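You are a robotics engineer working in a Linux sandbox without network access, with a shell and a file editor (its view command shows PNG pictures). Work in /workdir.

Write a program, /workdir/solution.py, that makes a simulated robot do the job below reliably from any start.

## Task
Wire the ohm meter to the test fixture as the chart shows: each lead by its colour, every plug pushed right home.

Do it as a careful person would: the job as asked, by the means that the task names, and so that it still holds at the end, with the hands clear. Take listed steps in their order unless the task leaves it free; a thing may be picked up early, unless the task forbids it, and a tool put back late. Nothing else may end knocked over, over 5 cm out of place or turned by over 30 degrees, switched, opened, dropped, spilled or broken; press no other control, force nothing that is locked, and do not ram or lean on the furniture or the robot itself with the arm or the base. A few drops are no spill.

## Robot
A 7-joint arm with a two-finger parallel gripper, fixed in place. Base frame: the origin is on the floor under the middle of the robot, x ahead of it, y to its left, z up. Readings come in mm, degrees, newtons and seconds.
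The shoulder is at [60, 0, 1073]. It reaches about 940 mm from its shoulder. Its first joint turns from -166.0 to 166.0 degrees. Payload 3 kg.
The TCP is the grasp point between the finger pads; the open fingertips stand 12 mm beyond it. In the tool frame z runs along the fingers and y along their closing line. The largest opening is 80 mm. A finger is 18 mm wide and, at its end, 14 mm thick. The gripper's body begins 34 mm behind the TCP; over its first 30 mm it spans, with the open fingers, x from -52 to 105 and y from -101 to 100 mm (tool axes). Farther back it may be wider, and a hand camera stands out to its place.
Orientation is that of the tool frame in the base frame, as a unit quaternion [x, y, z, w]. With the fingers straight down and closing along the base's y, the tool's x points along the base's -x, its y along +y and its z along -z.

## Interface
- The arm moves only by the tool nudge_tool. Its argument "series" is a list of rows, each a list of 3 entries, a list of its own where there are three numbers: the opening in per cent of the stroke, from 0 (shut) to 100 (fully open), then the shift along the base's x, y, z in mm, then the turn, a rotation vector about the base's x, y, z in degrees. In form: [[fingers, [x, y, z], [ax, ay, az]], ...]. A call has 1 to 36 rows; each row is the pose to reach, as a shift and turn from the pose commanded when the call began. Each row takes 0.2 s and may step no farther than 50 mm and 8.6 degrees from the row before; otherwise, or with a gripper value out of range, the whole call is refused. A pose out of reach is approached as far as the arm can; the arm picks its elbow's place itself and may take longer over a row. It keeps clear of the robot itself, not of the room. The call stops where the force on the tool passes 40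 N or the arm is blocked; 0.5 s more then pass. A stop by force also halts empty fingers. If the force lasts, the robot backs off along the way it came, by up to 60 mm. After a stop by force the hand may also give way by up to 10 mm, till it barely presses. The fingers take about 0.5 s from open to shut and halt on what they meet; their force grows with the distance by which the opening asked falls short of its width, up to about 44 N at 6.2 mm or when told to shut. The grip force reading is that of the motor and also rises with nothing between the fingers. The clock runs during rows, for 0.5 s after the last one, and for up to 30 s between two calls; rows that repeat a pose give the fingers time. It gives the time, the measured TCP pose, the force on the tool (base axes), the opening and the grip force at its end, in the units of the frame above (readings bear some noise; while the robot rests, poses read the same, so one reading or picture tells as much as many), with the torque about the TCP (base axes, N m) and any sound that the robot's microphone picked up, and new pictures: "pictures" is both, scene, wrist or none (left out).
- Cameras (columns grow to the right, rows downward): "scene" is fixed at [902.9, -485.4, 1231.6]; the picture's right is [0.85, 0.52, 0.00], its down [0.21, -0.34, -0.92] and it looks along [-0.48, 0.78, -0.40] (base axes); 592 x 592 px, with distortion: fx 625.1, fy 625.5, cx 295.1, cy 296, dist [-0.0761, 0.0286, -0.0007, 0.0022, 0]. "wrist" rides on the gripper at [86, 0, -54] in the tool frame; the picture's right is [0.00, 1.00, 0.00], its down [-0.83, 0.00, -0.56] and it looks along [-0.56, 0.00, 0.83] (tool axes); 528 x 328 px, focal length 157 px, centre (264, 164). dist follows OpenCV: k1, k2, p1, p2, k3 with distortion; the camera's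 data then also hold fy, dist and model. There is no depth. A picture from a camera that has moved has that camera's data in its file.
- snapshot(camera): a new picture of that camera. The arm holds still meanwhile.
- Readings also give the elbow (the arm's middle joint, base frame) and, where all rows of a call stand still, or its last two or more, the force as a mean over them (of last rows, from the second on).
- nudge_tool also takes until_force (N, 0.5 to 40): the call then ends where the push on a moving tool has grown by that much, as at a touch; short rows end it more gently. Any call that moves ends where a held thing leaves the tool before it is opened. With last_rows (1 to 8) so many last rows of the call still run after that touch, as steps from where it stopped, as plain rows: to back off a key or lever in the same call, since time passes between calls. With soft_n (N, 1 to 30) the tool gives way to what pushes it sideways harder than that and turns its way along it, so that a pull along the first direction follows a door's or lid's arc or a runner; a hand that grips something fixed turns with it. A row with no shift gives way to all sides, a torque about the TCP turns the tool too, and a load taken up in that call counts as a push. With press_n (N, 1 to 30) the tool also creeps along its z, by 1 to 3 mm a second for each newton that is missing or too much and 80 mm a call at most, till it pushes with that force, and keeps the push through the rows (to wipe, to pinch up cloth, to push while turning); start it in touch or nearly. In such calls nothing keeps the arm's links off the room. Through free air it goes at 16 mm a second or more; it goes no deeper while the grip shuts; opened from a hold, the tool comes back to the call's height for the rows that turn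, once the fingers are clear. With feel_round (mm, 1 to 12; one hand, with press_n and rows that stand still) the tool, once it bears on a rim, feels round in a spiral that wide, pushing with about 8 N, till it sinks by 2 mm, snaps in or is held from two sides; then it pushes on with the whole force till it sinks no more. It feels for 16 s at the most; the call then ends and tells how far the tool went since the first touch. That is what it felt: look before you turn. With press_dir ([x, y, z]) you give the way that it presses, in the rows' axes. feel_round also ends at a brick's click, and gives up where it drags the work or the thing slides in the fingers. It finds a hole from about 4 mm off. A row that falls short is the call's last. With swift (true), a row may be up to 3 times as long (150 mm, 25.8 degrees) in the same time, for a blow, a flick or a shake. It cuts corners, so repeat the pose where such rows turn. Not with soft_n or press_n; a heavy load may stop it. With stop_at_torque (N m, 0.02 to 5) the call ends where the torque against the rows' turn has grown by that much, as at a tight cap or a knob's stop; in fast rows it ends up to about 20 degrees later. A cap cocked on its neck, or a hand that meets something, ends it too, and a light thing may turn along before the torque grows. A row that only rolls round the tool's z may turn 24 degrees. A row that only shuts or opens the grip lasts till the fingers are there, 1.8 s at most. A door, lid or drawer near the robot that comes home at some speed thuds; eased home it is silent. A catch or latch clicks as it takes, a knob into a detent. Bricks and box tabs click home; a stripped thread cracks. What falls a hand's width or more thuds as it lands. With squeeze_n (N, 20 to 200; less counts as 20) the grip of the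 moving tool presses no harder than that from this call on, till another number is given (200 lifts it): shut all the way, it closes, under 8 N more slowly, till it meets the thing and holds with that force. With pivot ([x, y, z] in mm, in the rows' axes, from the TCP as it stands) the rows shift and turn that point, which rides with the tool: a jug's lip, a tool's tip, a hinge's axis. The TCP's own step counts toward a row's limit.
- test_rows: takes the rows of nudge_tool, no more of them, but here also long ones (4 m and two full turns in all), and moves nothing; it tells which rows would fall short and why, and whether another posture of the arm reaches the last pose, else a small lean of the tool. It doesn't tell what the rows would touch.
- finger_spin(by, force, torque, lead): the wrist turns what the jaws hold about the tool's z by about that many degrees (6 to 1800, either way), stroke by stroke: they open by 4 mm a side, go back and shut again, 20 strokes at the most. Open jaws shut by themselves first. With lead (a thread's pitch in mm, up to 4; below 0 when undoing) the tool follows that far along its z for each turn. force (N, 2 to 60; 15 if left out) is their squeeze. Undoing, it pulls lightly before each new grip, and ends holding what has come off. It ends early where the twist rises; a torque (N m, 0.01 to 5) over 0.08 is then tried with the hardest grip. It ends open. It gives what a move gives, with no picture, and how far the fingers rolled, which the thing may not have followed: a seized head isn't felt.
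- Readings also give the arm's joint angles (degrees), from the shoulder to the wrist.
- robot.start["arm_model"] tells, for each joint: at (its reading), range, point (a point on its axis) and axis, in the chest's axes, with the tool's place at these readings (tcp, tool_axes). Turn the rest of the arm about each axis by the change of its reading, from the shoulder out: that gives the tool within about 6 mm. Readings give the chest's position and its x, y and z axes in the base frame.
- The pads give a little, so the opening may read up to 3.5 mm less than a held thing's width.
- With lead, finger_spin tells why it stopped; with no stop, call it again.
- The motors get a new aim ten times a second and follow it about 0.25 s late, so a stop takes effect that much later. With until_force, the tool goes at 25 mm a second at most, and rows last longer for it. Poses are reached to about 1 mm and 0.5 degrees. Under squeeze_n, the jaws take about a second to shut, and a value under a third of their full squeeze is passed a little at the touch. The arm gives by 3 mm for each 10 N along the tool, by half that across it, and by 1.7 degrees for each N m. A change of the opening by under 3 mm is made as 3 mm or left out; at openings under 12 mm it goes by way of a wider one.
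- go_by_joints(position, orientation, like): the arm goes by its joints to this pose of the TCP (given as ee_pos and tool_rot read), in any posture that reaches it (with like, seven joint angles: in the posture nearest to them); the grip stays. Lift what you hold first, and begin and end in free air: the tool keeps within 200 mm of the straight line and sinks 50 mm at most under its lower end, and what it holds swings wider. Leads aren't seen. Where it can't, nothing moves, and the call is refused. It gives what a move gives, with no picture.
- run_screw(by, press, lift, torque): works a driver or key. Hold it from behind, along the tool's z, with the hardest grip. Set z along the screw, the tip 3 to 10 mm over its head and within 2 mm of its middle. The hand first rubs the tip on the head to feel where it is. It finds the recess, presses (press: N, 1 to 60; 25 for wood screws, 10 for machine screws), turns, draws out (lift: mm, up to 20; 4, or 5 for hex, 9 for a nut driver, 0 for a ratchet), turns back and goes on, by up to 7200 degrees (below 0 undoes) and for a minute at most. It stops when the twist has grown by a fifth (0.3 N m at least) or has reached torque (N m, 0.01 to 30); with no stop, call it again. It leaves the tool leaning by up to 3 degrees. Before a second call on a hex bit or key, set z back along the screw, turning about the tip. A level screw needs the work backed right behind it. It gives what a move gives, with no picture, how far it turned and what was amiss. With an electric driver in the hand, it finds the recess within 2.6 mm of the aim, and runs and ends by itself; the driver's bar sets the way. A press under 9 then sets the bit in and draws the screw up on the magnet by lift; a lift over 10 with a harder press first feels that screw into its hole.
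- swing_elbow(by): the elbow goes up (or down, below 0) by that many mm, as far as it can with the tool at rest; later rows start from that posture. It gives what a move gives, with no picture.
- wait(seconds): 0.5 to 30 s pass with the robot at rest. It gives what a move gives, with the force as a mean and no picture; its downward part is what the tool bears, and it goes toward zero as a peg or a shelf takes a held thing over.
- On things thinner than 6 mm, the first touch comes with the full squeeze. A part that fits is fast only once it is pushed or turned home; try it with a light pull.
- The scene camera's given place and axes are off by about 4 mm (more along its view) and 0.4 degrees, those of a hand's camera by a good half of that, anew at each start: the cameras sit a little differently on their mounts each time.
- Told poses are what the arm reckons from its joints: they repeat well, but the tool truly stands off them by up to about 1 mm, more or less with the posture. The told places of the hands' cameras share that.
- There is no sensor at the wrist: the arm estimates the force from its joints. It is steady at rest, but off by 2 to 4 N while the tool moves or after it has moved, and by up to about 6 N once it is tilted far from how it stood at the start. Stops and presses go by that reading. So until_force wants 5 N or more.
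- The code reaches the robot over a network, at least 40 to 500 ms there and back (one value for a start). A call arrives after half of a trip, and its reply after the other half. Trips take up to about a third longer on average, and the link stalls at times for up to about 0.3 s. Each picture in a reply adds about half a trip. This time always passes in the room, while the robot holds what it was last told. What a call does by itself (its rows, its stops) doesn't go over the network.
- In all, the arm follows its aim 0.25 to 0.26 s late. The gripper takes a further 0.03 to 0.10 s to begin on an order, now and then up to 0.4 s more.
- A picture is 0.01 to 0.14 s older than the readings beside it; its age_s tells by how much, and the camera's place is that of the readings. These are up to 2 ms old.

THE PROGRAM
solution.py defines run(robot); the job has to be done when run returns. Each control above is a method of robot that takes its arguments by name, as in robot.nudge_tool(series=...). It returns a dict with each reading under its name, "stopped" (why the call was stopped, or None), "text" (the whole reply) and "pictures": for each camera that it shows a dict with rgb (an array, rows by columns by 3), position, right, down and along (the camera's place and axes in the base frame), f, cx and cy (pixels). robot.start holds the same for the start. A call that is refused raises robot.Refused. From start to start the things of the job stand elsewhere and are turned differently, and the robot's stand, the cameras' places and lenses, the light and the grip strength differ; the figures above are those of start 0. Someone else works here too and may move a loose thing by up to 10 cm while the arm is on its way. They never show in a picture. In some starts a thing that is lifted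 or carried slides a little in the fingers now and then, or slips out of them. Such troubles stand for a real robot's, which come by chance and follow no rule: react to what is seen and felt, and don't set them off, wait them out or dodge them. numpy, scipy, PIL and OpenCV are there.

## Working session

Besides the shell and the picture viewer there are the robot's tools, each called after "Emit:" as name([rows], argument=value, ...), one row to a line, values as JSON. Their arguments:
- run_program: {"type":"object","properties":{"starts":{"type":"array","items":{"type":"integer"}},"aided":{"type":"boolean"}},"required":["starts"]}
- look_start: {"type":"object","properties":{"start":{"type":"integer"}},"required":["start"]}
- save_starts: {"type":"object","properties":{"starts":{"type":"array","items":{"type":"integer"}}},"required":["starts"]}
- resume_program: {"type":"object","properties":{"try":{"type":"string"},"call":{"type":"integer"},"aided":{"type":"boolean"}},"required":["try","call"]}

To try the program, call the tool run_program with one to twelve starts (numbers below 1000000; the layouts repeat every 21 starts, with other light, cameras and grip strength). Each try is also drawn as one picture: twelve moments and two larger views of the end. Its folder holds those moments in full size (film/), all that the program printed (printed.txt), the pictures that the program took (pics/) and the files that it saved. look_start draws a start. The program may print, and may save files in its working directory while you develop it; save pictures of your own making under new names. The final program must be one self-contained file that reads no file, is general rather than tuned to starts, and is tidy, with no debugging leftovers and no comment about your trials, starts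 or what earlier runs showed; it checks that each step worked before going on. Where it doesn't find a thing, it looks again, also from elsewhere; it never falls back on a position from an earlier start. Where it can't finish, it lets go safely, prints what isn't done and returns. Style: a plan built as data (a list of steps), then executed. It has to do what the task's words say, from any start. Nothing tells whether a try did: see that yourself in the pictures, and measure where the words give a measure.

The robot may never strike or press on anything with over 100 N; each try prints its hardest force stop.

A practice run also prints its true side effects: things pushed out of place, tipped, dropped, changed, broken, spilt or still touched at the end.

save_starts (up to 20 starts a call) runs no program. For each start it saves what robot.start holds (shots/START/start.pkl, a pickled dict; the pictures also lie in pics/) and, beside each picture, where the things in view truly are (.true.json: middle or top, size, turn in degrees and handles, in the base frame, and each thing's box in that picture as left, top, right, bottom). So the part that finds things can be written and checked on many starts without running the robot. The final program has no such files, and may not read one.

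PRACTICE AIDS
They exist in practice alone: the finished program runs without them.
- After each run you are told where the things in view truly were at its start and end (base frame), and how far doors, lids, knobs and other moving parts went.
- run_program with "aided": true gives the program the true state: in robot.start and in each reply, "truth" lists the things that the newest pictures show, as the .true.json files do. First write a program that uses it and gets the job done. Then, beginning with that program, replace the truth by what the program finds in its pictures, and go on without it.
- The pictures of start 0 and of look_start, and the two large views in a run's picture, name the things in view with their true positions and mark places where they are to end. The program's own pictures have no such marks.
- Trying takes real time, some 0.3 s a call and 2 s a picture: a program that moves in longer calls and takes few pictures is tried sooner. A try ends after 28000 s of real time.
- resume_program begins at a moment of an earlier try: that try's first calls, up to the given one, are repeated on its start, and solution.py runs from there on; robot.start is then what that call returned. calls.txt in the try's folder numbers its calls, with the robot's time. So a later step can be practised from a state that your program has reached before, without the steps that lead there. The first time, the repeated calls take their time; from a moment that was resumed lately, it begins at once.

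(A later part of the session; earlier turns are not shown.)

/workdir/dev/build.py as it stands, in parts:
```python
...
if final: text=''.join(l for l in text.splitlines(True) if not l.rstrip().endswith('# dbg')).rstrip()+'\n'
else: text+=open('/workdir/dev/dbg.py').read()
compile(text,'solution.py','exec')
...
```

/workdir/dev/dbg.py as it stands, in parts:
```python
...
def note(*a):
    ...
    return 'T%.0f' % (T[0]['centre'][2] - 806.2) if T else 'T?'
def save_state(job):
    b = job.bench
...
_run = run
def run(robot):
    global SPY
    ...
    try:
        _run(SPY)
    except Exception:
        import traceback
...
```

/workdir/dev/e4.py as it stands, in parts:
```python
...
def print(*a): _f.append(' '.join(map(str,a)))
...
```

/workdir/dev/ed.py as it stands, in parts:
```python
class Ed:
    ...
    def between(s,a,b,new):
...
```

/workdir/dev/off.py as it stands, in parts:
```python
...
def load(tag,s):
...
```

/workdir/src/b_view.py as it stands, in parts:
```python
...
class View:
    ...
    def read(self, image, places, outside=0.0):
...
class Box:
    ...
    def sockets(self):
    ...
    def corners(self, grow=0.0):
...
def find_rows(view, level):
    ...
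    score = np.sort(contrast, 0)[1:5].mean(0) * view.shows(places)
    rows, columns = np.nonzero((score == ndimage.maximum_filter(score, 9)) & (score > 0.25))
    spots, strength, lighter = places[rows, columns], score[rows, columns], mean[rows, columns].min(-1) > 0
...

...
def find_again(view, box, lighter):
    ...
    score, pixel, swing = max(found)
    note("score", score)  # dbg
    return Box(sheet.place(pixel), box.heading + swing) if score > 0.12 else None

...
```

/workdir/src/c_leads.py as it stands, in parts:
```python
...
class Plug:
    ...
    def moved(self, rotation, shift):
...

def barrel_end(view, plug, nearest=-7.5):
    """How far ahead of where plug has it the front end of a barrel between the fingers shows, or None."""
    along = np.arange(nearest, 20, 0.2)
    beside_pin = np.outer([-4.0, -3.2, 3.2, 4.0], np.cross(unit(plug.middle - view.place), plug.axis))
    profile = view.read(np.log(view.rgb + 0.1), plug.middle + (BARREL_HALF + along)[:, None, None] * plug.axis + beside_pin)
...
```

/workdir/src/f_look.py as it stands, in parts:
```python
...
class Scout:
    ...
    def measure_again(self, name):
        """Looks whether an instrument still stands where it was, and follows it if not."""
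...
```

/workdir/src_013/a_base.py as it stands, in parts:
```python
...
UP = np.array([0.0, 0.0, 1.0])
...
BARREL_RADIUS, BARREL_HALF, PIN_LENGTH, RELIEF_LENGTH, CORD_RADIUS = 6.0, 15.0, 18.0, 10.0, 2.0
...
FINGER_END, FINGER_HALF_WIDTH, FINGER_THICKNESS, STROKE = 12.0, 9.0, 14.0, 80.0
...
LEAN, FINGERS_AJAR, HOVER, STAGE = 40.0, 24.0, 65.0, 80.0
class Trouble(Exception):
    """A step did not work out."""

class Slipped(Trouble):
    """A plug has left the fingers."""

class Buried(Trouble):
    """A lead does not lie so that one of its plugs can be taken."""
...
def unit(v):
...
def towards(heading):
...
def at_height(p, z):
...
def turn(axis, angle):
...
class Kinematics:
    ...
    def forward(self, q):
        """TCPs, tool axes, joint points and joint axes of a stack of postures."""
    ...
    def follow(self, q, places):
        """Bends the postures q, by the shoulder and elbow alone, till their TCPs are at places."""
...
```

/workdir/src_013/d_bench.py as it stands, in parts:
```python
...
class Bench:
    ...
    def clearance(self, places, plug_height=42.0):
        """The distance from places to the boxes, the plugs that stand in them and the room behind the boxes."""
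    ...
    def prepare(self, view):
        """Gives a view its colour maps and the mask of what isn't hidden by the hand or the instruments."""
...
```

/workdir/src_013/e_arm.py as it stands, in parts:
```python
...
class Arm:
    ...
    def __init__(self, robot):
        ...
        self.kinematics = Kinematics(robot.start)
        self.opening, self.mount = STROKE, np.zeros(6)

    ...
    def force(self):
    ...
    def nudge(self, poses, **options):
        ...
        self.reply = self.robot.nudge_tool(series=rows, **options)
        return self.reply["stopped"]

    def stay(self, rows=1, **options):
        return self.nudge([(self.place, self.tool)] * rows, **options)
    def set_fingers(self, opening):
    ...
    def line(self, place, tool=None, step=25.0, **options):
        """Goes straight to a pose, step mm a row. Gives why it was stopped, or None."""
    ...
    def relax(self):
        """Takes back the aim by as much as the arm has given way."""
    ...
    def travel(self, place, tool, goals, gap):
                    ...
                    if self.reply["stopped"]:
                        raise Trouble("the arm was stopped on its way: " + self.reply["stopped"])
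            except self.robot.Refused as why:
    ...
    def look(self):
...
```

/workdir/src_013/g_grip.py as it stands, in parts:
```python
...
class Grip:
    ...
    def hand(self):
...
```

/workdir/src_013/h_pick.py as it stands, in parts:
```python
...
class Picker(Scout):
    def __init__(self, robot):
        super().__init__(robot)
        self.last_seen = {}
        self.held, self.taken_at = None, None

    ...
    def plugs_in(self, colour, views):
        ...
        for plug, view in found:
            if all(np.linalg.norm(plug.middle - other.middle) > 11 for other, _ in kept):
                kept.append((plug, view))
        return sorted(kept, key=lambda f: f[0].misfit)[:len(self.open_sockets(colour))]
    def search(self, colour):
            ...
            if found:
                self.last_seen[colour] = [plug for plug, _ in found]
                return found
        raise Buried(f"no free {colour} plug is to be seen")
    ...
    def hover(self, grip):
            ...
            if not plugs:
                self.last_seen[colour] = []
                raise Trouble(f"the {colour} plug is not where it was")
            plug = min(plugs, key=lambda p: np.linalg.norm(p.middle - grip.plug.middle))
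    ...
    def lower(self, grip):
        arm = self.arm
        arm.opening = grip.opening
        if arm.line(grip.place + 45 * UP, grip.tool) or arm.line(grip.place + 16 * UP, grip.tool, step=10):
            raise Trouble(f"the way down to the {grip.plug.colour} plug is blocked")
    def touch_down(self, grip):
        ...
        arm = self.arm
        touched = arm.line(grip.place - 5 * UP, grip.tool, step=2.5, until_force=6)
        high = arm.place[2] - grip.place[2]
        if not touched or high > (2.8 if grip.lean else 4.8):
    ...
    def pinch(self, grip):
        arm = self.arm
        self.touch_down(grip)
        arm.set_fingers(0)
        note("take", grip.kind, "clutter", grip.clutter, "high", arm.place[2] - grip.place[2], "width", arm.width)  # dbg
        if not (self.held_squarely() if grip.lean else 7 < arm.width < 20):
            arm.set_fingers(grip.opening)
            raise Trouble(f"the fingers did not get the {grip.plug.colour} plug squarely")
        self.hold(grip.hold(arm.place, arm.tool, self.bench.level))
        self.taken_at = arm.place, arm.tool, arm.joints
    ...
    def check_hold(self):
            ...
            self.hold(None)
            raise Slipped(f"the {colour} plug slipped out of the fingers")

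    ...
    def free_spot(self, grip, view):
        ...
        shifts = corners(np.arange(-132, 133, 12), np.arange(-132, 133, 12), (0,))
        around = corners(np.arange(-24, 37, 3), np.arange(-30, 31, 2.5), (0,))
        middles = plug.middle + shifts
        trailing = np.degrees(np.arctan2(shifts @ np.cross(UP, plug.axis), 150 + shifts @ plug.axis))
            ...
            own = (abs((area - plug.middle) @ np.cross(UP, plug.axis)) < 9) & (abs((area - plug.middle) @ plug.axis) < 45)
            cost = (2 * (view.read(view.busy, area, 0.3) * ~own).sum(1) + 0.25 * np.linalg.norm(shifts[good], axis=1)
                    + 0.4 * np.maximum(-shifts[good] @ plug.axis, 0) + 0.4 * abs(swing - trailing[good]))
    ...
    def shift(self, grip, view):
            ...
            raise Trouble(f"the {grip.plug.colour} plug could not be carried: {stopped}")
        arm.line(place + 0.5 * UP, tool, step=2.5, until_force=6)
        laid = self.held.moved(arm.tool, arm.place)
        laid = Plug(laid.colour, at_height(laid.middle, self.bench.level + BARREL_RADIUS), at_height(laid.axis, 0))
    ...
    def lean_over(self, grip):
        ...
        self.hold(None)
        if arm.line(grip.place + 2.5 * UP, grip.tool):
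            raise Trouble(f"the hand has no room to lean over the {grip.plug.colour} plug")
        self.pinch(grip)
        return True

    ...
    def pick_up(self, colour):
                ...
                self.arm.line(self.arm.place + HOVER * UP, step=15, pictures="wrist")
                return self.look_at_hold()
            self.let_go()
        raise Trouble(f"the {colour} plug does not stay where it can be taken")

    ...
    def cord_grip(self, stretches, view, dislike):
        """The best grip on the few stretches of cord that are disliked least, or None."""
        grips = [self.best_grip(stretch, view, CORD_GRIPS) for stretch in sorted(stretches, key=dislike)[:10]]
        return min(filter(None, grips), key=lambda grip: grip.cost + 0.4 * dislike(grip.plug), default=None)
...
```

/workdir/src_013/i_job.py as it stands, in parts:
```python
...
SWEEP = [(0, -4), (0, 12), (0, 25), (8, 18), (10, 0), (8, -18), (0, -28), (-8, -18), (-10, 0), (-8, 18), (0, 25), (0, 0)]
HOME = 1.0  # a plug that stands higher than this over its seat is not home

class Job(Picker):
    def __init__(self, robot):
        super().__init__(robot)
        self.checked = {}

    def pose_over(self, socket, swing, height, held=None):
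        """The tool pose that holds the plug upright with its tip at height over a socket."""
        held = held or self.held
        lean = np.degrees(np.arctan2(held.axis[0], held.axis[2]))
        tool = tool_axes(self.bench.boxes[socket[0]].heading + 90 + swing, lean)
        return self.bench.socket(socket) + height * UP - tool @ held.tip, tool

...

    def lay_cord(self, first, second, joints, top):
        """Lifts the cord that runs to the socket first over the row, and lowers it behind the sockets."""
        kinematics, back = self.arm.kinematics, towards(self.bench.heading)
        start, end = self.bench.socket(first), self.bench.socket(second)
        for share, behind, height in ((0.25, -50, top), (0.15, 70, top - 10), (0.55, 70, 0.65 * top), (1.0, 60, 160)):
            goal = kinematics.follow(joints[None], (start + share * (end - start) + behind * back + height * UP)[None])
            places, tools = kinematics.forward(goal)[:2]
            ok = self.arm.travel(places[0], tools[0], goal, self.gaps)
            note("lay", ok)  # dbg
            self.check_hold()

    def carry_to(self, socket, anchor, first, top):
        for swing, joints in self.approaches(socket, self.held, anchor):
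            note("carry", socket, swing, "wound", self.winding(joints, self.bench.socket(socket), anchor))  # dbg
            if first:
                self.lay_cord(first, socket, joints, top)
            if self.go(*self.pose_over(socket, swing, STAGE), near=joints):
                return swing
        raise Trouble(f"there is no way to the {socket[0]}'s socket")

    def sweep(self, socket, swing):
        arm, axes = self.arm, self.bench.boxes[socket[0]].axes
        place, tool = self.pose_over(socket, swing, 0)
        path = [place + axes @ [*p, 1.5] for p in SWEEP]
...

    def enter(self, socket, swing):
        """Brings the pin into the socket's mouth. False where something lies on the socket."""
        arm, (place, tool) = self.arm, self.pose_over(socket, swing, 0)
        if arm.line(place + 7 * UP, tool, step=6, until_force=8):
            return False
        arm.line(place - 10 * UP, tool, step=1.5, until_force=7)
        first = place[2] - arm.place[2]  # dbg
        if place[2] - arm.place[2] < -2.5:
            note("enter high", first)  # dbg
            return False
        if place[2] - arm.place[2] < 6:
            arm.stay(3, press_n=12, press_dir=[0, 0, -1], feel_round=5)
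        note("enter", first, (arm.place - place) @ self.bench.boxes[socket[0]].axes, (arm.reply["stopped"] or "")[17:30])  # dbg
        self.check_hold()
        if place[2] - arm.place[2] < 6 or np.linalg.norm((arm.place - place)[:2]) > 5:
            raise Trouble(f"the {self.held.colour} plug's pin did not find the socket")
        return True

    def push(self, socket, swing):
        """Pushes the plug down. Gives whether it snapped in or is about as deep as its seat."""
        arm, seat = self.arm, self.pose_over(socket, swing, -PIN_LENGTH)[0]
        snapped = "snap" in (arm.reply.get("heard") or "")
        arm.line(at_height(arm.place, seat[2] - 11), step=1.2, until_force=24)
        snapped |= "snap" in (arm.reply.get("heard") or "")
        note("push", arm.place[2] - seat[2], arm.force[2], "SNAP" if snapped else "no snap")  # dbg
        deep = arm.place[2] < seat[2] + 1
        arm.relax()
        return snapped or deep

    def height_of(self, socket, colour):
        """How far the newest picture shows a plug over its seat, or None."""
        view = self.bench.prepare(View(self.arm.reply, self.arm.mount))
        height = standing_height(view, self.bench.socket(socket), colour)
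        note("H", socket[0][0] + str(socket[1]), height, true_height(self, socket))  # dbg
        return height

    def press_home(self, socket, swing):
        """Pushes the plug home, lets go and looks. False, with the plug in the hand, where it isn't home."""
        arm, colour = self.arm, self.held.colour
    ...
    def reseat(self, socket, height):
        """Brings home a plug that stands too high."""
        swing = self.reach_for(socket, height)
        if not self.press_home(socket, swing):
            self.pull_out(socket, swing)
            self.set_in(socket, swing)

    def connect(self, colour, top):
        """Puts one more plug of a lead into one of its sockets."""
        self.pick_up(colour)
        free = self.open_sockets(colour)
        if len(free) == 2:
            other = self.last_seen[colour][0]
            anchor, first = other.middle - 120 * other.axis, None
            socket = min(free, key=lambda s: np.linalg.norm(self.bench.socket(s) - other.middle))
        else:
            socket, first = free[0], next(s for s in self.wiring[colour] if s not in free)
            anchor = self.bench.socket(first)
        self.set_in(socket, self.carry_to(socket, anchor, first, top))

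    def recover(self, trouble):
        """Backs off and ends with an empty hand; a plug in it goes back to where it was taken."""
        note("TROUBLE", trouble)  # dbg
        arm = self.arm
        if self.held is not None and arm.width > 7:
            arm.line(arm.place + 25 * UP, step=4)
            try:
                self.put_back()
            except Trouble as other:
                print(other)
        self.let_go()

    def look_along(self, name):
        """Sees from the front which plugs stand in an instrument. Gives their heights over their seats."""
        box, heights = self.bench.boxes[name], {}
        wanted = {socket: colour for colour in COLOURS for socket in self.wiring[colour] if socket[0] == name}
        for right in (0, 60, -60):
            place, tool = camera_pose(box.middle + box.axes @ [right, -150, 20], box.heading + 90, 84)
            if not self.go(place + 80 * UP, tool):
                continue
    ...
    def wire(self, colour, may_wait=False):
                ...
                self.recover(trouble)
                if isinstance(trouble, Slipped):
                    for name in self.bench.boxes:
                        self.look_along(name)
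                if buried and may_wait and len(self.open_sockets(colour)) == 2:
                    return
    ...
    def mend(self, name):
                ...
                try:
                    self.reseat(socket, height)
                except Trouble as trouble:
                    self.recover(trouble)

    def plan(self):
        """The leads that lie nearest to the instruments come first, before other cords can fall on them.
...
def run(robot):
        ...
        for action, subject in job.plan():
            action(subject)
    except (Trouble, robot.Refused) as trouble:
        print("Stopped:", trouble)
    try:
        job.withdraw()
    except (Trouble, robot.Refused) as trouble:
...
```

```bash
cd /workdir && python3 - <<'EOF'
import sys; sys.path.insert(0,'dev'); from ed import Ed
with Ed('b_view.py') as e:
    e.rep('''    note("score", score)  # dbg
''','')
    e.rep('score > 0.12','score > 0.2')
with Ed('c_leads.py') as e:
    e.rep('''def barrel_end(view, plug, nearest=-7.5):
    """How far ahead of where plug has it the front end of a barrel between the fingers shows, or None."""
    along = np.arange(nearest, 20, 0.2)
''','''def loose_barrel_end(view, plug):
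    """How far ahead of where plug has it a barrel ends that lies on the table between the open fingers, or None."""
    along, across = np.arange(-27, 24, 0.5), np.outer(np.arange(-11, 12), np.cross(UP, plug.axis))
    cover = view.read(view.tints[plug.colour] * view.open, plug.middle + (BARREL_HALF + along)[:, None, None] * plug.axis + across)
    thick = ndimage.binary_opening(ndimage.uniform_filter1d(cover, 9, axis=1).max(1) > 0.62, np.ones(9))
    ends = along[:-1][thick[:-1] & ~thick[1:]]
    return float(ends[0]) if len(ends) else None


def barrel_end(view, plug):
    """How far ahead of where plug has it the front end of a held barrel shows, or None."""
    along = np.arange(-7.5, 17, 0.2)
''')
with Ed('h_pick.py') as e:
    e.rep('''        self.last_seen = {}
''','''        self.last_seen, self.mistaken, self.overview = {}, [], None
''')
    e.rep('''            if all(np.linalg.norm(plug.middle - other.middle) > 11 for other, _ in kept):
''','''            if all(np.linalg.norm(plug.middle - other.middle) > 11 for other in self.mistaken + [p for p, _ in kept]):
''')
    e.rep('''                self.last_seen[colour] = [plug for plug, _ in found]
''','''                self.last_seen[colour], self.overview = [plug for plug, _ in found], found[0][1]
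''')
    e.rep('''                self.last_seen[colour] = []
                raise Trouble(f"the {colour} plug is not where''','''                self.mistaken.append(grip.plug)
                raise Trouble(f"the {colour} plug is not where''')
    e.rep('arm.line(grip.place + 16 * UP, grip.tool, step=10)','arm.line(grip.place + 15 * UP, grip.tool, step=10)')
    e.rep('grip.tool, step=2.5, until_force=6)\n        high','grip.tool, step=1.6, until_force=6)\n        high')
    e.rep('''        self.touch_down(grip)
        arm.set_fingers(0)
        note("take"''','''        self.touch_down(grip)
        rise = (grip.opening - 15) / 2 * np.sin(np.radians(abs(grip.roll)))
        if rise > 0.5:  # rolled fingers rise off the table as they shut
            arm.set_fingers(15)
            arm.line(arm.place - rise * UP)
        arm.set_fingers(0)
        note("take"''')
    e.rep('''        around = corners(np.arange(-24, 37, 3), np.arange(-30, 31, 2.5), (0,))
        middles''','''        around = corners(np.arange(-33, 43, 3), np.arange(-30, 31, 2.5), (0,))
        pins = [twin.tip - 6 * twin.axis for twin in self.last_seen[plug.colour] if np.linalg.norm(twin.middle - plug.middle) > 11]
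        middles''')
    e.rep('''            cost = (2 * (view.read(view.busy, area, 0.3) * ~own).sum(1) + 0.25''','''            busy = np.maximum.reduce([view.read(view.busy, area), self.overview.read(self.overview.busy, area, 0.3)]
                                     + [np.linalg.norm(area - pin, axis=-1) < 10 for pin in pins])
            cost = (2 * (busy * ~own).sum(1) + 0.25''')
    e.rep('arm.line(place + 0.5 * UP, tool, step=2.5, until_force=6)\n        laid','arm.line(place + 0.5 * UP, tool, step=1.5, until_force=6)\n        laid')
    e.rep('''        if arm.line(grip.place + 2.5 * UP, grip.tool):
            raise Trouble(f"the hand has no room to lean over the {grip.plug.colour} plug")
        self.pinch(grip)
''','''        blocked = arm.line(grip.place + 2.5 * UP, grip.tool)
        slide = loose_barrel_end(self.bench.prepare(arm.look()), grip.plug)
        note("loose", slide, on_table(self, grip.plug))  # dbg
        if slide is not None and abs(slide) > 2 and not blocked:  # the cord has pushed or pulled it along
            grip = Grip(grip.plug.moved(np.eye(3), slide * grip.plug.axis), self.bench.level, LEAN)
            blocked = self.bench.clearance(grip.hand()).min() < 2 or arm.line(grip.place + 2.5 * UP, step=5)
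        if blocked:
            raise Trouble(f"the hand has no room to lean over the {grip.plug.colour} plug")
        self.pinch(grip)
''')
    e.rep('''        self.touch_down(grip)
        arm.set_fingers(0)
        start = arm.place
''','''        self.touch_down(grip)
        arm.set_fingers(0)
        if arm.width < 1:
            self.mistaken.append(grip.plug)
            raise Buried(f"the fingers did not get the {colour} cord")
        start = arm.place
''')
    e.rep('''        grips = [self.best_grip(stretch, view, CORD_GRIPS)''','''        stretches = [s for s in stretches if all(np.linalg.norm(s.middle - other.middle) > 40 for other in self.mistaken)]
        grips = [self.best_grip(stretch, view, CORD_GRIPS)''')
    e.rep('''        self.last_seen[colour] = []
        self.let_go()''','''        self.last_seen[colour], self.mistaken = [], []
        self.let_go()''')
with Ed('i_job.py') as e:
    e.rep('HOME = 1.0 ','HOME = 1.35 ')
    e.between('    def lay_cord(','    def carry_to(','''    def lay_cord(self, first, second, joints, top):
        """Lifts the cord that runs to the socket first over the row, and lowers it behind the sockets.

        Where the cord is caught and begins to pull, the hand backs off and leaves it at that.
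        """
        arm, start, end = self.arm, self.bench.socket(first), self.bench.socket(second)
        way = np.array([start + share * (end - start) + behind * towards(self.bench.heading) + height * UP
                        for share, behind, height in ((0.3, -70, 150), (0.25, -50, top), (0.15, 70, top - 10),
                                                      (0.55, 70, 0.65 * top), (1.0, 60, 160))])
        goals = arm.kinematics.follow(np.tile(joints, (len(way), 1)), way)
        places, tools = arm.kinematics.forward(goals)[:2]
        if not arm.travel(places[0], tools[0], goals[:1], self.gaps):
            return
        for place, tool in zip(places[1:], tools[1:]):
            back = unit(arm.place - place)
            stopped = arm.line(place, tool, step=10, until_force=7)
            note("lay", not stopped, *([stopped[:60], np.linalg.norm(arm.place - place), arm.force] if stopped else []))  # dbg
            self.check_hold()
            if stopped:
                arm.line(arm.place + 30 * back, step=10)
                break

''')
    e.between('    def enter(','    def height_of(','''    def enter(self, socket, swing):
        """Brings the pin into the socket's mouth. False where something lies on the socket.

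        A plug that is askew in the fingers has its pin ahead of its place or behind it, so these are tried, too.
        """
        arm, (place, tool) = self.arm, self.pose_over(socket, swing, 0)
        ahead = unit(at_height(tool[:, 2], 0))
        for aside in (0, 5.5, -5.5):
            aim = place + aside * ahead
            if arm.line(aim + 6 * UP, tool, step=6, until_force=8):
                return False
            arm.line(aim - 10 * UP, tool, step=1.5, until_force=7)
            first = place[2] - arm.place[2]  # dbg
            if place[2] - arm.place[2] < -2.5:
                note("enter high", first)  # dbg
                return False
            if place[2] - arm.place[2] < 6:
                arm.stay(3, press_n=12, press_dir=[0, 0, -1], feel_round=4)
            note("enter", first, (arm.place - place) @ self.bench.boxes[socket[0]].axes, (arm.reply["stopped"] or "")[17:30])  # dbg
            self.check_hold()
            off = arm.place - place
            if off[2] < -5.8 and abs(off @ tool[:, 1]) < 4:
                if abs(off @ ahead) > 2:  # stand the plug upright about its pin
                    upright = turn(np.cross(ahead, UP), np.degrees((off @ ahead) / np.linalg.norm(self.held.tip)))
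                    arm.line(arm.place - (off @ ahead) * ahead, upright @ tool, step=1.5)
                return True
            arm.line(at_height(arm.place, place[2] + 6), step=4)
        raise Trouble(f"the {self.held.colour} plug's pin did not find the socket")

    def push(self, socket, swing):
        """Pushes the plug down. Gives whether it snapped in."""
        arm, seat = self.arm, self.pose_over(socket, swing, -PIN_LENGTH)[0]
        arm.line(at_height(arm.place, seat[2] - 11), step=1.2, until_force=24)
        note("push", arm.place[2] - seat[2], arm.force[2], "SNAP" if "snap" in arm.heard else "no snap")  # dbg
        arm.relax()
        return "snap" in arm.heard

''')
    e.rep('''            self.look_at_hold()
            if attempt:''','''            self.look_at_hold()
            self.arm.heard = ""
            if attempt:''')
    e.rep('''        swing = self.reach_for(socket, height)
        if not self.press_home(socket, swing):
            self.pull_out(socket, swing)
            self.set_in(socket, swing)
''','''        swing = self.reach_for(socket, height)
        self.pull_out(socket, swing)
        self.set_in(socket, swing)
''')
    e.rep('''            socket = min(free, key=lambda s: np.linalg.norm(self.bench.socket(s) - other.middle))
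''','''            near = [s for s in free if np.linalg.norm(self.bench.socket(s) - other.middle) < 430]
            socket = (max if near else min)(near or free, key=lambda s: np.linalg.norm(self.bench.socket(s) - anchor))
''')
    e.rep('''        """Puts one more plug of a lead into one of its sockets."""''','''        """Puts one more plug of a lead into one of its sockets.

        The first goes to the socket away from the lead's loop if the cord reaches that far: this opens the loop.
        """''')
    e.rep('''        self.set_in(socket, self.carry_to(socket, anchor, first, top))
''','''        self.set_in(socket, self.carry_to(socket, anchor, first, top))
        self.mistaken = []
''')
    e.between('    def recover(','    def look_along(','''    def recover(self, trouble):
        """Backs off and ends with an empty hand; a plug in it goes back to where it was taken."""
        note("TROUBLE", trouble)  # dbg
        arm = self.arm
        if self.held is not None and arm.width > 7:
            arm.line(arm.place + 25 * UP, step=4)
            try:
                self.put_back()
            except Trouble as other:
                print(other)
        self.let_go()

    def take_stock(self):
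        """Looks anew where the instruments stand and which plugs are in them."""
        for name in self.bench.boxes:
            self.measure_again(name)
            self.look_along(name)

''')
    e.rep('''            self.checked = {}
            try:
                note("==", colour, SPY.calls); save_state(self)  # dbg
''','''            self.checked = {}
            try:
                if self.in_doubt:
                    self.in_doubt = False
                    self.take_stock()
                    continue
                note("==", colour, SPY.calls); save_state(self)  # dbg
''')
    e.rep('''                if isinstance(trouble, Slipped):
                    for name in self.bench.boxes:
                        self.look_along(name)
''','')
    e.rep('''        arm = self.arm
        if self.held is not None and arm.width > 7:''','''        arm = self.arm
        self.in_doubt |= isinstance(trouble, Upset)
        if self.held is not None and arm.width > 7:''')
    e.rep('self.checked = {}\n\n    def pose_over','self.checked, self.in_doubt = {}, False\n\n    def pose_over')
    e.rep('''raise Trouble(f"the {self.held.colour} plug's pin''','''raise Upset(f"the {self.held.colour} plug's pin''')
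    e.rep('''                try:
                    self.reseat(socket, height)
                except Trouble as trouble:
                    self.recover(trouble)
''','''                self.reseat(socket, height)
''')
    e.rep('''            action(subject)
''','''            try:
                action(subject)
            except Trouble as trouble:
                job.recover(trouble)
''')
with Ed('a_base.py') as e:
    e.rep('''class Slipped(Trouble):
    """A plug has left the fingers."""''','''class Upset(Trouble):
    """The instruments or the plugs in them may no longer be as they were seen."""''')
with Ed('h_pick.py') as e: e.rep('raise Slipped(','raise Upset(')
with Ed('e_arm.py') as e:
    e.rep('self.opening, self.mount = STROKE, np.zeros(6)','self.opening, self.mount, self.heard = STROKE, np.zeros(6), ""')
    e.rep('''        return self.reply["stopped"]

    def stay''','''        self.heard += self.reply.get("heard") or ""
        return self.reply["stopped"]

    def stay''')
    e.rep('raise Trouble("the arm was stopped','raise Upset("the arm was stopped')
s=open('dev/dbg.py').read()
s=s.replace('def save_state','''def on_table(job, plug):
    T = [t for t in job.arm.reply.get('truth', []) if t['name'] == plug.colour + ' plug']
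    if not T: return ''
    t = min(T, key=lambda t: np.linalg.norm(np.array(t['centre']) - plug.middle))
    return 'T(ax%.0f)' % ((np.array(t['centre']) - plug.middle) @ plug.axis - 4)
def save_state''').replace("        _run(SPY)\n","        (resume if robot.start['time'] > 0 else _run)(SPY)\n")
open('dev/dbg.py','w').write(s)
EOF
cat dev/build.py; grep -n -A12 '== black 179' runs/013_start0/dbg.txt | cut -c1-100; sed -n '196,210p' runs/013_start0/calls.txt | tr '\n' ';'; echo; sed -n '212,222p' runs/013_start1/calls.txt | tr '\n' ';'; python3 -c "
import pickle
for s,n in ((0,35),(1,33),(1,37)): print(pickle.load(open(f'runs/013_start{s}/log.pkl','rb'))[n]['call'])"
```

```text
"""build.py [final] [extra files]: concatenates src into solution.py"""
import sys,glob,re
final='final' in sys.argv[1:]
extra=[a for a in sys.argv[1:] if a!='final']
text=''.join(open(f).read() for f in sorted(glob.glob('/workdir/src/*.py'))+extra)
if final: text=''.join(l for l in text.splitlines(True) if not l.rstrip().endswith('# dbg')).rstrip()+'\n'
else: text+=open('/workdir/dev/dbg.py').read()
compile(text,'solution.py','exec')
open('/workdir/solution.py','w').write(text)
print(len(text.splitlines()),'lines')
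53:== black 179 #32
54-found [('u-18 d131 e102 h-143', 0.11)] [((40.0, 0, 0), 6)] #33
55-close u-19 d130 e103 h-143 0.10 moved 1.35
56-take (40.0, 0, 0) clutter 0.29 high 0.91 width 10.70 #34
57-slide 0.10 T(ax0 tilt-6)
58-carry ('fixture', 4) 12 wound 0.00
59-lay True
60-lay True
61-lay True
62-lay True #35
63-slide -1.10 T(ax-1 tilt6)
64-enter 0.21 [-0.9,-1.9,-6.6]  it sank and 
65-push 11.59 4.60 no snap #36
196 282.6 s go_by_joints;197 283.7 s go_by_joints;198 285.2 s go_by_joints;199 286.5 s go_by_joints;200 287.7 s go_by_joints;201 288.9 s go_by_joints;202 289.9 s go_by_joints;203 291.0 s go_by_joints;204 292.2 s nudge_tool;205 294.1 s nudge_tool;206 296.6 s nudge_tool;207 300.5 s nudge_tool;208 303.0 s nudge_tool;209 304.0 s nudge_tool;210 305.4 s nudge_tool;
212 298.5 s go_by_joints;213 299.9 s go_by_joints;214 301.3 s go_by_joints;215 302.7 s go_by_joints;216 303.9 s nudge_tool;217 305.8 s nudge_tool;218 308.1 s nudge_tool;219 325.3 s nudge_tool;220 327.3 s nudge_tool;221 328.9 s nudge_tool;222 330.2 s go_by_joints;204
216
246
```

```bash
cd /workdir && ls && wc -l src/*.py && cat dev/build.py && cat dev/dbg.py
```

```text
dev
pics
runs
shots
solution.py
src
src_010
src_012
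src_013
start0
view
  166 src/a_base.py
  240 src/b_view.py
  173 src/c_leads.py
  162 src/d_bench.py
   51 src/d_chart.py
  103 src/e_arm.py
  125 src/f_look.py
   55 src/g_grip.py
  310 src/h_pick.py
  337 src/i_job.py
 1722 total
"""build.py [final] [extra files]: concatenates src into solution.py"""
import sys,glob,re
final='final' in sys.argv[1:]
extra=[a for a in sys.argv[1:] if a!='final']
text=''.join(open(f).read() for f in sorted(glob.glob('/workdir/src/*.py'))+extra)
if final: text=''.join(l for l in text.splitlines(True) if not l.rstrip().endswith('# dbg')).rstrip()+'\n'
else: text+=open('/workdir/dev/dbg.py').read()
compile(text,'solution.py','exec')
open('/workdir/solution.py','w').write(text)
print(len(text.splitlines()),'lines')

import pickle, time
_lines, _log = [], []
def note(*a):
    _lines.append(' '.join((np.array2string(np.asarray(x), precision=1, suppress_small=True, separator=',') if isinstance(x, np.ndarray) else ('%.2f' % x if isinstance(x, float) else str(x))) for x in a))
def in_hand(job):
    arm = job.arm
    guess = usual_hold(job.held.colour).moved(arm.tool, arm.place)
    T = [t for t in arm.reply.get('truth', []) if t['name'] == job.held.colour + ' plug']
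    if not T: return ''
    t = min(T, key=lambda t: np.linalg.norm(np.array(t['centre']) - guess.middle))
    e = np.array(t['centre']) + UP - guess.middle - 4 * guess.axis
    own = np.degrees(np.arccos(min(1, abs(guess.axis[2]))))
    return 'T(ax%.0f tilt%.0f)' % (e @ guess.axis, min(t['tilt'], 180 - t['tilt']) - own)
def true_height(job, socket):
    p = job.bench.socket(socket)
    T = [t for t in job.arm.reply.get('truth', []) if 'plug' in t['name'] and np.linalg.norm((np.array(t['centre']) - p)[:2]) < 9]
    return 'T%.0f' % (T[0]['centre'][2] - 806.2) if T else 'T?'
def on_table(job, plug):
    T = [t for t in job.arm.reply.get('truth', []) if t['name'] == plug.colour + ' plug']
    if not T: return ''
    t = min(T, key=lambda t: np.linalg.norm(np.array(t['centre']) - plug.middle))
    return 'T(ax%.0f)' % ((np.array(t['centre']) - plug.middle) @ plug.axis - 4)
def save_state(job):
    b = job.bench
    _states[SPY.calls] = dict(boxes={n: (x.middle.copy(), x.heading) for n, x in b.boxes.items()}, seated=dict(b.seated), grey=b.grey, edge=b.edge, inward=b.inward,
        mount=job.arm.mount, opening=job.arm.opening, wiring=job.wiring, seen={c: [(p.middle, p.axis) for p in v] for c, v in job.last_seen.items()})
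def restore(job, st):
    b = job.bench = Bench({n: Box(*x) for n, x in st['boxes'].items()})
    b.seated, b.grey, b.edge, b.inward = dict(st['seated']), st['grey'], st['edge'], st['inward']
    job.arm.mount, job.arm.opening, job.wiring = st['mount'], st['opening'], st['wiring']
    job.last_seen = {c: [Plug(c, *p) for p in v] for c, v in st['seen'].items()}
_states = {}
def uv(job, p):
    b = job.bench
    return 'u%.0f d%.0f e%.0f h%.0f' % ((p.middle - b.middle) @ towards(b.heading - 90), b.from_boxes(p.middle), b.inside_edge(p.middle), wrap(p.heading - b.heading))
class Spy:
    def __init__(self, robot):
        self._r, self.calls, self.start, self.Refused = robot, 0, robot.start, robot.Refused
        self.last = robot.start
    def __getattr__(self, name):
        f = getattr(self._r, name)
        def g(**k):
            r = f(**k); self.calls += 1; self.last = r
            if r.get('pictures'):
                _log.append({**r, 'call': self.calls, 'pictures': {c: {a: b for a, b in p.items() if a != 'rgb'} for c, p in r['pictures'].items()}})
                _lines.append('#%d' % len(_log))
            if (r.get('stopped') and 'as much as was asked' not in r['stopped'] and 'it sank and bears' not in r['stopped']) or (r.get('heard') and r['heard'] != 'snap'):
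                note('   [%d t=%.0f]' % (self.calls, r['time']), name, (r.get('stopped') or '')[:110], r.get('heard') or '', np.array(r['contact_force']))
            return r
        return g
_run = run
def run(robot):
    global SPY
    SPY = Spy(robot)
    try:
        (resume if robot.start['time'] > 0 else _run)(SPY)
    except Exception:
        import traceback
        note(traceback.format_exc()); print(traceback.format_exc()[-200:])
    finally:
        note('end: calls', SPY.calls, 'time', SPY.last['time'], 'cpu', time.process_time())
        import re; open('dbg.txt', 'w').write(re.sub(r'\n(#\d+)', r' \1', '\n'.join(_lines)) + '\n')
        pickle.dump(_states, open('states.pkl', 'wb'))
        pickle.dump([robot.start] + _log, open('log.pkl', 'wb'))
```

```bash
cd /workdir && cat src/i_job.py
```

```text
# ---------------------------------------------------------------- plugging in

# The pin's way (right, back) round a socket, just over the top, that pushes cords off it.
SWEEP = [(0, -4), (0, 12), (0, 25), (8, 18), (10, 0), (8, -18), (0, -28), (-8, -18), (-10, 0), (-8, 18), (0, 25), (0, 0)]
HOME = 1.35  # a plug that stands higher than this over its seat is not home


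class Job(Picker):
    def __init__(self, robot):
        super().__init__(robot)
        self.checked, self.in_doubt = {}, False

    def pose_over(self, socket, swing, height, held=None):
        """The tool pose that holds the plug upright with its tip at height over a socket."""
        held = held or self.held
        lean = np.degrees(np.arctan2(held.axis[0], held.axis[2]))
        tool = tool_axes(self.bench.boxes[socket[0]].heading + 90 + swing, lean)
        return self.bench.socket(socket) + height * UP - tool @ held.tip, tool

    def winding(self, goal, place, anchor):
        """How far the hand would swing across the cord, which runs to anchor, on its way to a posture."""
        s = np.linspace(0, 1, 30)[:, None]
        places = self.arm.place + s * (place - self.arm.place)
        tools = self.arm.kinematics.forward(self.arm.joints + s * (goal - self.arm.joints))[1]
        side, cord = np.cross(tools[:, :, 1], UP), anchor - places
        angle = np.arctan2(side[:, 1], side[:, 0]) - np.arctan2(cord[:, 1], cord[:, 0])
        angle = np.degrees(np.unwrap(np.concatenate([[0], angle])))
        return max(0.0, abs(angle).max() - 160)

    def approaches(self, socket, held, anchor=None):
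        """(swing, posture) for the ways in which the hand can stand at a socket, the best first."""
        options = []
        for swing in (0, 12, -12):
            seat, tool = self.pose_over(socket, swing, -PIN_LENGTH, held)
            room = self.bench.clearance(seat + HAND @ tool.T).min()
            for cost, joints in self.postures(seat, tool)[:3] if room > 3 else ():
                wound = 0 if anchor is None else self.winding(joints, seat, anchor)
                options.append((cost + 0.6 * abs(swing) + 0.3 * wound, swing, joints))
        return [option[1:] for option in sorted(options, key=lambda option: option[0])]

    def lay_cord(self, first, second, joints, top):
        """Lifts the cord that runs to the socket first over the row, and lowers it behind the sockets.

        Where the cord is caught and begins to pull, the hand backs off and leaves it at that.
        """
        arm, start, end = self.arm, self.bench.socket(first), self.bench.socket(second)
        way = np.array([start + share * (end - start) + behind * towards(self.bench.heading) + height * UP
                        for share, behind, height in ((0.3, -70, 150), (0.25, -50, top), (0.15, 70, top - 10),
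                                                      (0.55, 70, 0.65 * top), (1.0, 60, 160))])
        goals = arm.kinematics.follow(np.tile(joints, (len(way), 1)), way)
        places, tools = arm.kinematics.forward(goals)[:2]
        if not arm.travel(places[0], tools[0], goals[:1], self.gaps):
            return
        for place, tool in zip(places[1:], tools[1:]):
            back = unit(arm.place - place)
            stopped = arm.line(place, tool, step=10, until_force=7)
            note("lay", not stopped, *([stopped[:60], np.linalg.norm(arm.place - place), arm.force] if stopped else []))  # dbg
            self.check_hold()
            if stopped:
                arm.line(arm.place + 30 * back, step=10)
                break

    def carry_to(self, socket, anchor, first, top):
        for swing, joints in self.approaches(socket, self.held, anchor):
            note("carry", socket, swing, "wound", self.winding(joints, self.bench.socket(socket), anchor))  # dbg
            if first:
                self.lay_cord(first, socket, joints, top)
            if self.go(*self.pose_over(socket, swing, STAGE), near=joints):
                return swing
        raise Trouble(f"there is no way to the {socket[0]}'s socket")

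    def sweep(self, socket, swing):
        arm, axes = self.arm, self.bench.boxes[socket[0]].axes
        place, tool = self.pose_over(socket, swing, 0)
        path = [place + axes @ [*p, 1.5] for p in SWEEP]
        stopped = (arm.line(path[0], tool, step=4, until_force=7)
                   or arm.nudge([(p, tool) for p in path[1:]], until_force=7))
        note("sweep", bool(stopped), (arm.place - place) @ axes)  # dbg
        arm.line(at_height(arm.place, place[2] + 8), step=4)
        arm.line(place + 8 * UP, tool, step=8)

    def enter(self, socket, swing):
        """Brings the pin into the socket's mouth. False where something lies on the socket.

        A plug that is askew in the fingers has its pin ahead of its place or behind it, so these are tried, too.
        """
        arm, (place, tool) = self.arm, self.pose_over(socket, swing, 0)
        ahead = unit(at_height(tool[:, 2], 0))
        for aside in (0, 5.5, -5.5):
            aim = place + aside * ahead
            if arm.line(aim + 6 * UP, tool, step=6, until_force=8):
                return False
            arm.line(aim - 10 * UP, tool, step=1.5, until_force=7)
            first = place[2] - arm.place[2]  # dbg
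            if place[2] - arm.place[2] < -2.5:
                note("enter high", first)  # dbg
                return False
            if place[2] - arm.place[2] < 6:
                arm.stay(3, press_n=12, press_dir=[0, 0, -1], feel_round=4)
            note("enter", first, (arm.place - place) @ self.bench.boxes[socket[0]].axes, (arm.reply["stopped"] or "")[17:30])  # dbg
            self.check_hold()
            off = arm.place - place
            if off[2] < -5.8 and abs(off @ tool[:, 1]) < 4:
                if abs(off @ ahead) > 2:  # stand the plug upright about its pin
                    upright = turn(np.cross(ahead, UP), np.degrees((off @ ahead) / np.linalg.norm(self.held.tip)))
                    arm.line(arm.place - (off @ ahead) * ahead, upright @ tool, step=1.5)
                return True
            arm.line(at_height(arm.place, place[2] + 6), step=4)
        raise Upset(f"the {self.held.colour} plug's pin did not find the socket")

    def push(self, socket, swing):
        """Pushes the plug down. Gives whether it snapped in."""
        arm, seat = self.arm, self.pose_over(socket, swing, -PIN_LENGTH)[0]
        arm.line(at_height(arm.place, seat[2] - 11), step=1.2, until_force=24)
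        note("push", arm.place[2] - seat[2], arm.force[2], "SNAP" if "snap" in arm.heard else "no snap")  # dbg
        arm.relax()
        return "snap" in arm.heard

    def height_of(self, socket, colour):
        """How far the newest picture shows a plug over its seat, or None."""
        view = self.bench.prepare(View(self.arm.reply, self.arm.mount))
        height = standing_height(view, self.bench.socket(socket), colour)
        note("H", socket[0][0] + str(socket[1]), height, true_height(self, socket))  # dbg
        return height

    def press_home(self, socket, swing):
        """Pushes the plug home, lets go and looks. False, with the plug in the hand, where it isn't home."""
        arm, colour = self.arm, self.held.colour
        if not self.push(socket, swing):
            return False
        arm.set_fingers(21)
        self.bench.seated[socket] = colour
        self.hold(None)
        arm.line(arm.place - 32 * arm.tool[:, 2], step=10, pictures="wrist")
        height = self.height_of(socket, colour)
        if height is not None and height > HOME:
            self.take_standing(socket, swing, height)
            return False
        arm.line(arm.place - 28 * arm.tool[:, 2], step=12)
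        arm.line(arm.place + 70 * UP, step=15)
        return True

    def take_standing(self, socket, swing, height):
        """From just in front of it, takes hold of a plug that stands in a socket."""
        arm, held = self.arm, usual_hold(self.bench.seated[socket])
        place, tool = self.pose_over(socket, swing, height - PIN_LENGTH, held)
        arm.opening = 21
        if arm.line(place - 32 * tool[:, 2], tool, step=12) or arm.line(place, tool, step=5, until_force=12):
            raise Trouble(f"the way to the {held.colour} plug in the {socket[0]} is blocked")
        arm.set_fingers(0)
        self.hold(held)
        self.check_hold()

    def pull_out(self, socket, swing):
        arm, (place, tool) = self.arm, self.pose_over(socket, swing, 0)
        arm.line(at_height(arm.place, place[2] + 5), step=3)
        self.check_hold()
        self.bench.seated.pop(socket, None)
        arm.line(at_height(arm.place, place[2] + 45), step=12, pictures="wrist")

    def set_in(self, socket, swing):
        """Plugs the held plug in from above its socket; where a cord gets under it, sweeps and tries again."""
        self.arm.line(*self.pose_over(socket, swing, 40), step=15, pictures="wrist")
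        for attempt in range(3):
            self.look_at_hold()
            self.arm.heard = ""
            if attempt:
                self.sweep(socket, swing)
            if self.enter(socket, swing) and self.press_home(socket, swing):
                return
            self.pull_out(socket, swing)
        raise Trouble(f"the {self.held.colour} plug did not go home in the {socket[0]}")

    def reach_for(self, socket, height):
        """Goes to a plug that stands in a socket and takes hold of it. Gives the hand's swing."""
        held = usual_hold(self.bench.seated[socket])
        for swing, joints in self.approaches(socket, held):
            place, tool = self.pose_over(socket, swing, height - PIN_LENGTH, held)
            if self.go(place - 60 * tool[:, 2] + 70 * UP, tool, near=joints):
                self.arm.line(place - 60 * tool[:, 2], tool, step=15)
                self.take_standing(socket, swing, height)
                spare = Grip(Plug(held.colour, self.bench.spot(0, 150, BARREL_RADIUS), -self.bench.inward),
                             self.bench.level, LEAN)
                self.taken_at = spare.place, spare.tool, self.arm.joints
                return swing
        raise Trouble(f"there is no way to the {held.colour} plug in the {socket[0]}")

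    def reseat(self, socket, height):
        """Brings home a plug that stands too high."""
        swing = self.reach_for(socket, height)
        self.pull_out(socket, swing)
        self.set_in(socket, swing)

    def connect(self, colour, top):
        """Puts one more plug of a lead into one of its sockets.

        The first goes to the socket away from the lead's loop if the cord reaches that far: this opens the loop.
        """
        self.pick_up(colour)
        free = self.open_sockets(colour)
        if len(free) == 2:
            other = self.last_seen[colour][0]
            anchor, first = other.middle - 120 * other.axis, None
            near = [s for s in free if np.linalg.norm(self.bench.socket(s) - other.middle) < 430]
            socket = (max if near else min)(near or free, key=lambda s: np.linalg.norm(self.bench.socket(s) - anchor))
        else:
            socket, first = free[0], next(s for s in self.wiring[colour] if s not in free)
            anchor = self.bench.socket(first)
        self.set_in(socket, self.carry_to(socket, anchor, first, top))
        self.mistaken = []

    def recover(self, trouble):
        """Backs off and ends with an empty hand; a plug in it goes back to where it was taken."""
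        note("TROUBLE", trouble)  # dbg
        arm = self.arm
        self.in_doubt |= isinstance(trouble, Upset)
        if self.held is not None and arm.width > 7:
            arm.line(arm.place + 25 * UP, step=4)
            try:
                self.put_back()
            except Trouble as other:
                print(other)
        self.let_go()

    def take_stock(self):
        """Looks anew where the instruments stand and which plugs are in them."""
        for name in self.bench.boxes:
            self.measure_again(name)
            self.look_along(name)

    def look_along(self, name):
        """Sees from the front which plugs stand in an instrument. Gives their heights over their seats."""
        box, heights = self.bench.boxes[name], {}
        wanted = {socket: colour for colour in COLOURS for socket in self.wiring[colour] if socket[0] == name}
        for right in (0, 60, -60):
            place, tool = camera_pose(box.middle + box.axes @ [right, -150, 20], box.heading + 90, 84)
            if not self.go(place + 80 * UP, tool):
                continue
            self.arm.line(place, tool, step=15, pictures="wrist")
            for socket, colour in wanted.items():
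                if (height := self.height_of(socket, colour)) is not None:
                    heights[socket] = min(height, heights.get(socket, height))
            self.arm.line(place + 80 * UP, tool, step=15)
            if all(heights.get(socket, np.inf) <= HOME for socket in wanted if socket in self.bench.seated):
                break
        for socket, colour in wanted.items():
            self.bench.seated.pop(socket, None)
            if socket in heights:
                self.bench.seated[socket] = colour
        return heights

    # ---- the steps of the plan

    def wire(self, colour, may_wait=False):
        """Plugs in both ends of a lead. One that lies buried may wait till the others are off the table."""
        failures, buried = 0, False
        while self.open_sockets(colour) and failures < 6:
            self.checked = {}
            try:
                if self.in_doubt:
                    self.in_doubt = False
                    self.take_stock()
                    continue
                note("==", colour, SPY.calls); save_state(self)  # dbg
                if buried:
                    self.lay_out(colour, (70, 110, 50)[failures % 3])
                self.connect(colour, (400, 330, 280)[failures % 3])
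                failures, buried = 0, False
            except Trouble as trouble:
                failures += 1
                buried = isinstance(trouble, Buried) or failures == 3
                self.recover(trouble)
                if buried and may_wait and len(self.open_sockets(colour)) == 2:
                    return

    def wire_if_free(self, colour):
        self.wire(colour, may_wait=True)

    def check(self, name):
        if name not in self.checked:
            note("== check", name); save_state(self)  # dbg
            self.checked[name] = self.look_along(name)

    def mend(self, name):
        """Brings home the plugs that the check found standing too high in an instrument."""
        for socket, height in list(self.checked.get(name, {}).items()):
            if height > HOME:
                self.checked = {}
                self.reseat(socket, height)

    def plan(self):
        """The leads that lie nearest to the instruments come first, before other cords can fall on them.

        The later rounds do nothing unless a lead had to wait or a check found fault.
        """
        def distance(colour):
            return min([self.bench.from_boxes(plug.middle) + 0.3 * max(0, np.linalg.norm(plug.middle - self.bench.middle) - 300)
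                        for plug in self.last_seen[colour]], default=300)

        leads, boxes = sorted(COLOURS, key=distance), list(self.bench.boxes)
        later_round = ([(self.wire, colour) for colour in leads]
                       + [(action, name) for name in boxes for action in (self.check, self.mend)])
        return [(self.wire_if_free, colour) for colour in leads] + 3 * later_round + [(self.check, name) for name in boxes]

    def withdraw(self):
        """Takes the empty hand up and away from the instruments."""
        if self.held is not None:
            self.recover("the work was broken off")
        if not (self.bench and self.look_at(self.bench.spot(0, 20, 50), 280, self.bench.heading, (35, 45, 25))):
            self.arm.line(self.arm.place + HOVER * UP, step=15)

    def not_done(self):
        if not self.wiring:
            return ["no lead is wired"]
        return [f"the {colour} plug is not home in the {socket[0]}" for colour in COLOURS for socket in self.wiring[colour]
                if self.checked.get(socket[0], {}).get(socket, np.inf) > HOME]


def run(robot):
    job = Job(robot)
    try:
        views = job.survey()
        job.read_wiring()
        job.note_plugs(views)
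        for action, subject in job.plan():
            try:
                action(subject)
            except Trouble as trouble:
                job.recover(trouble)
    except (Trouble, robot.Refused) as trouble:
        print("Stopped:", trouble)
    try:
        job.withdraw()
    except (Trouble, robot.Refused) as trouble:
        print("The hand could not be taken away:", trouble)
    left = job.not_done()
    print("Not done: " + "; ".join(left) if left else "All ten plugs are home.")
```

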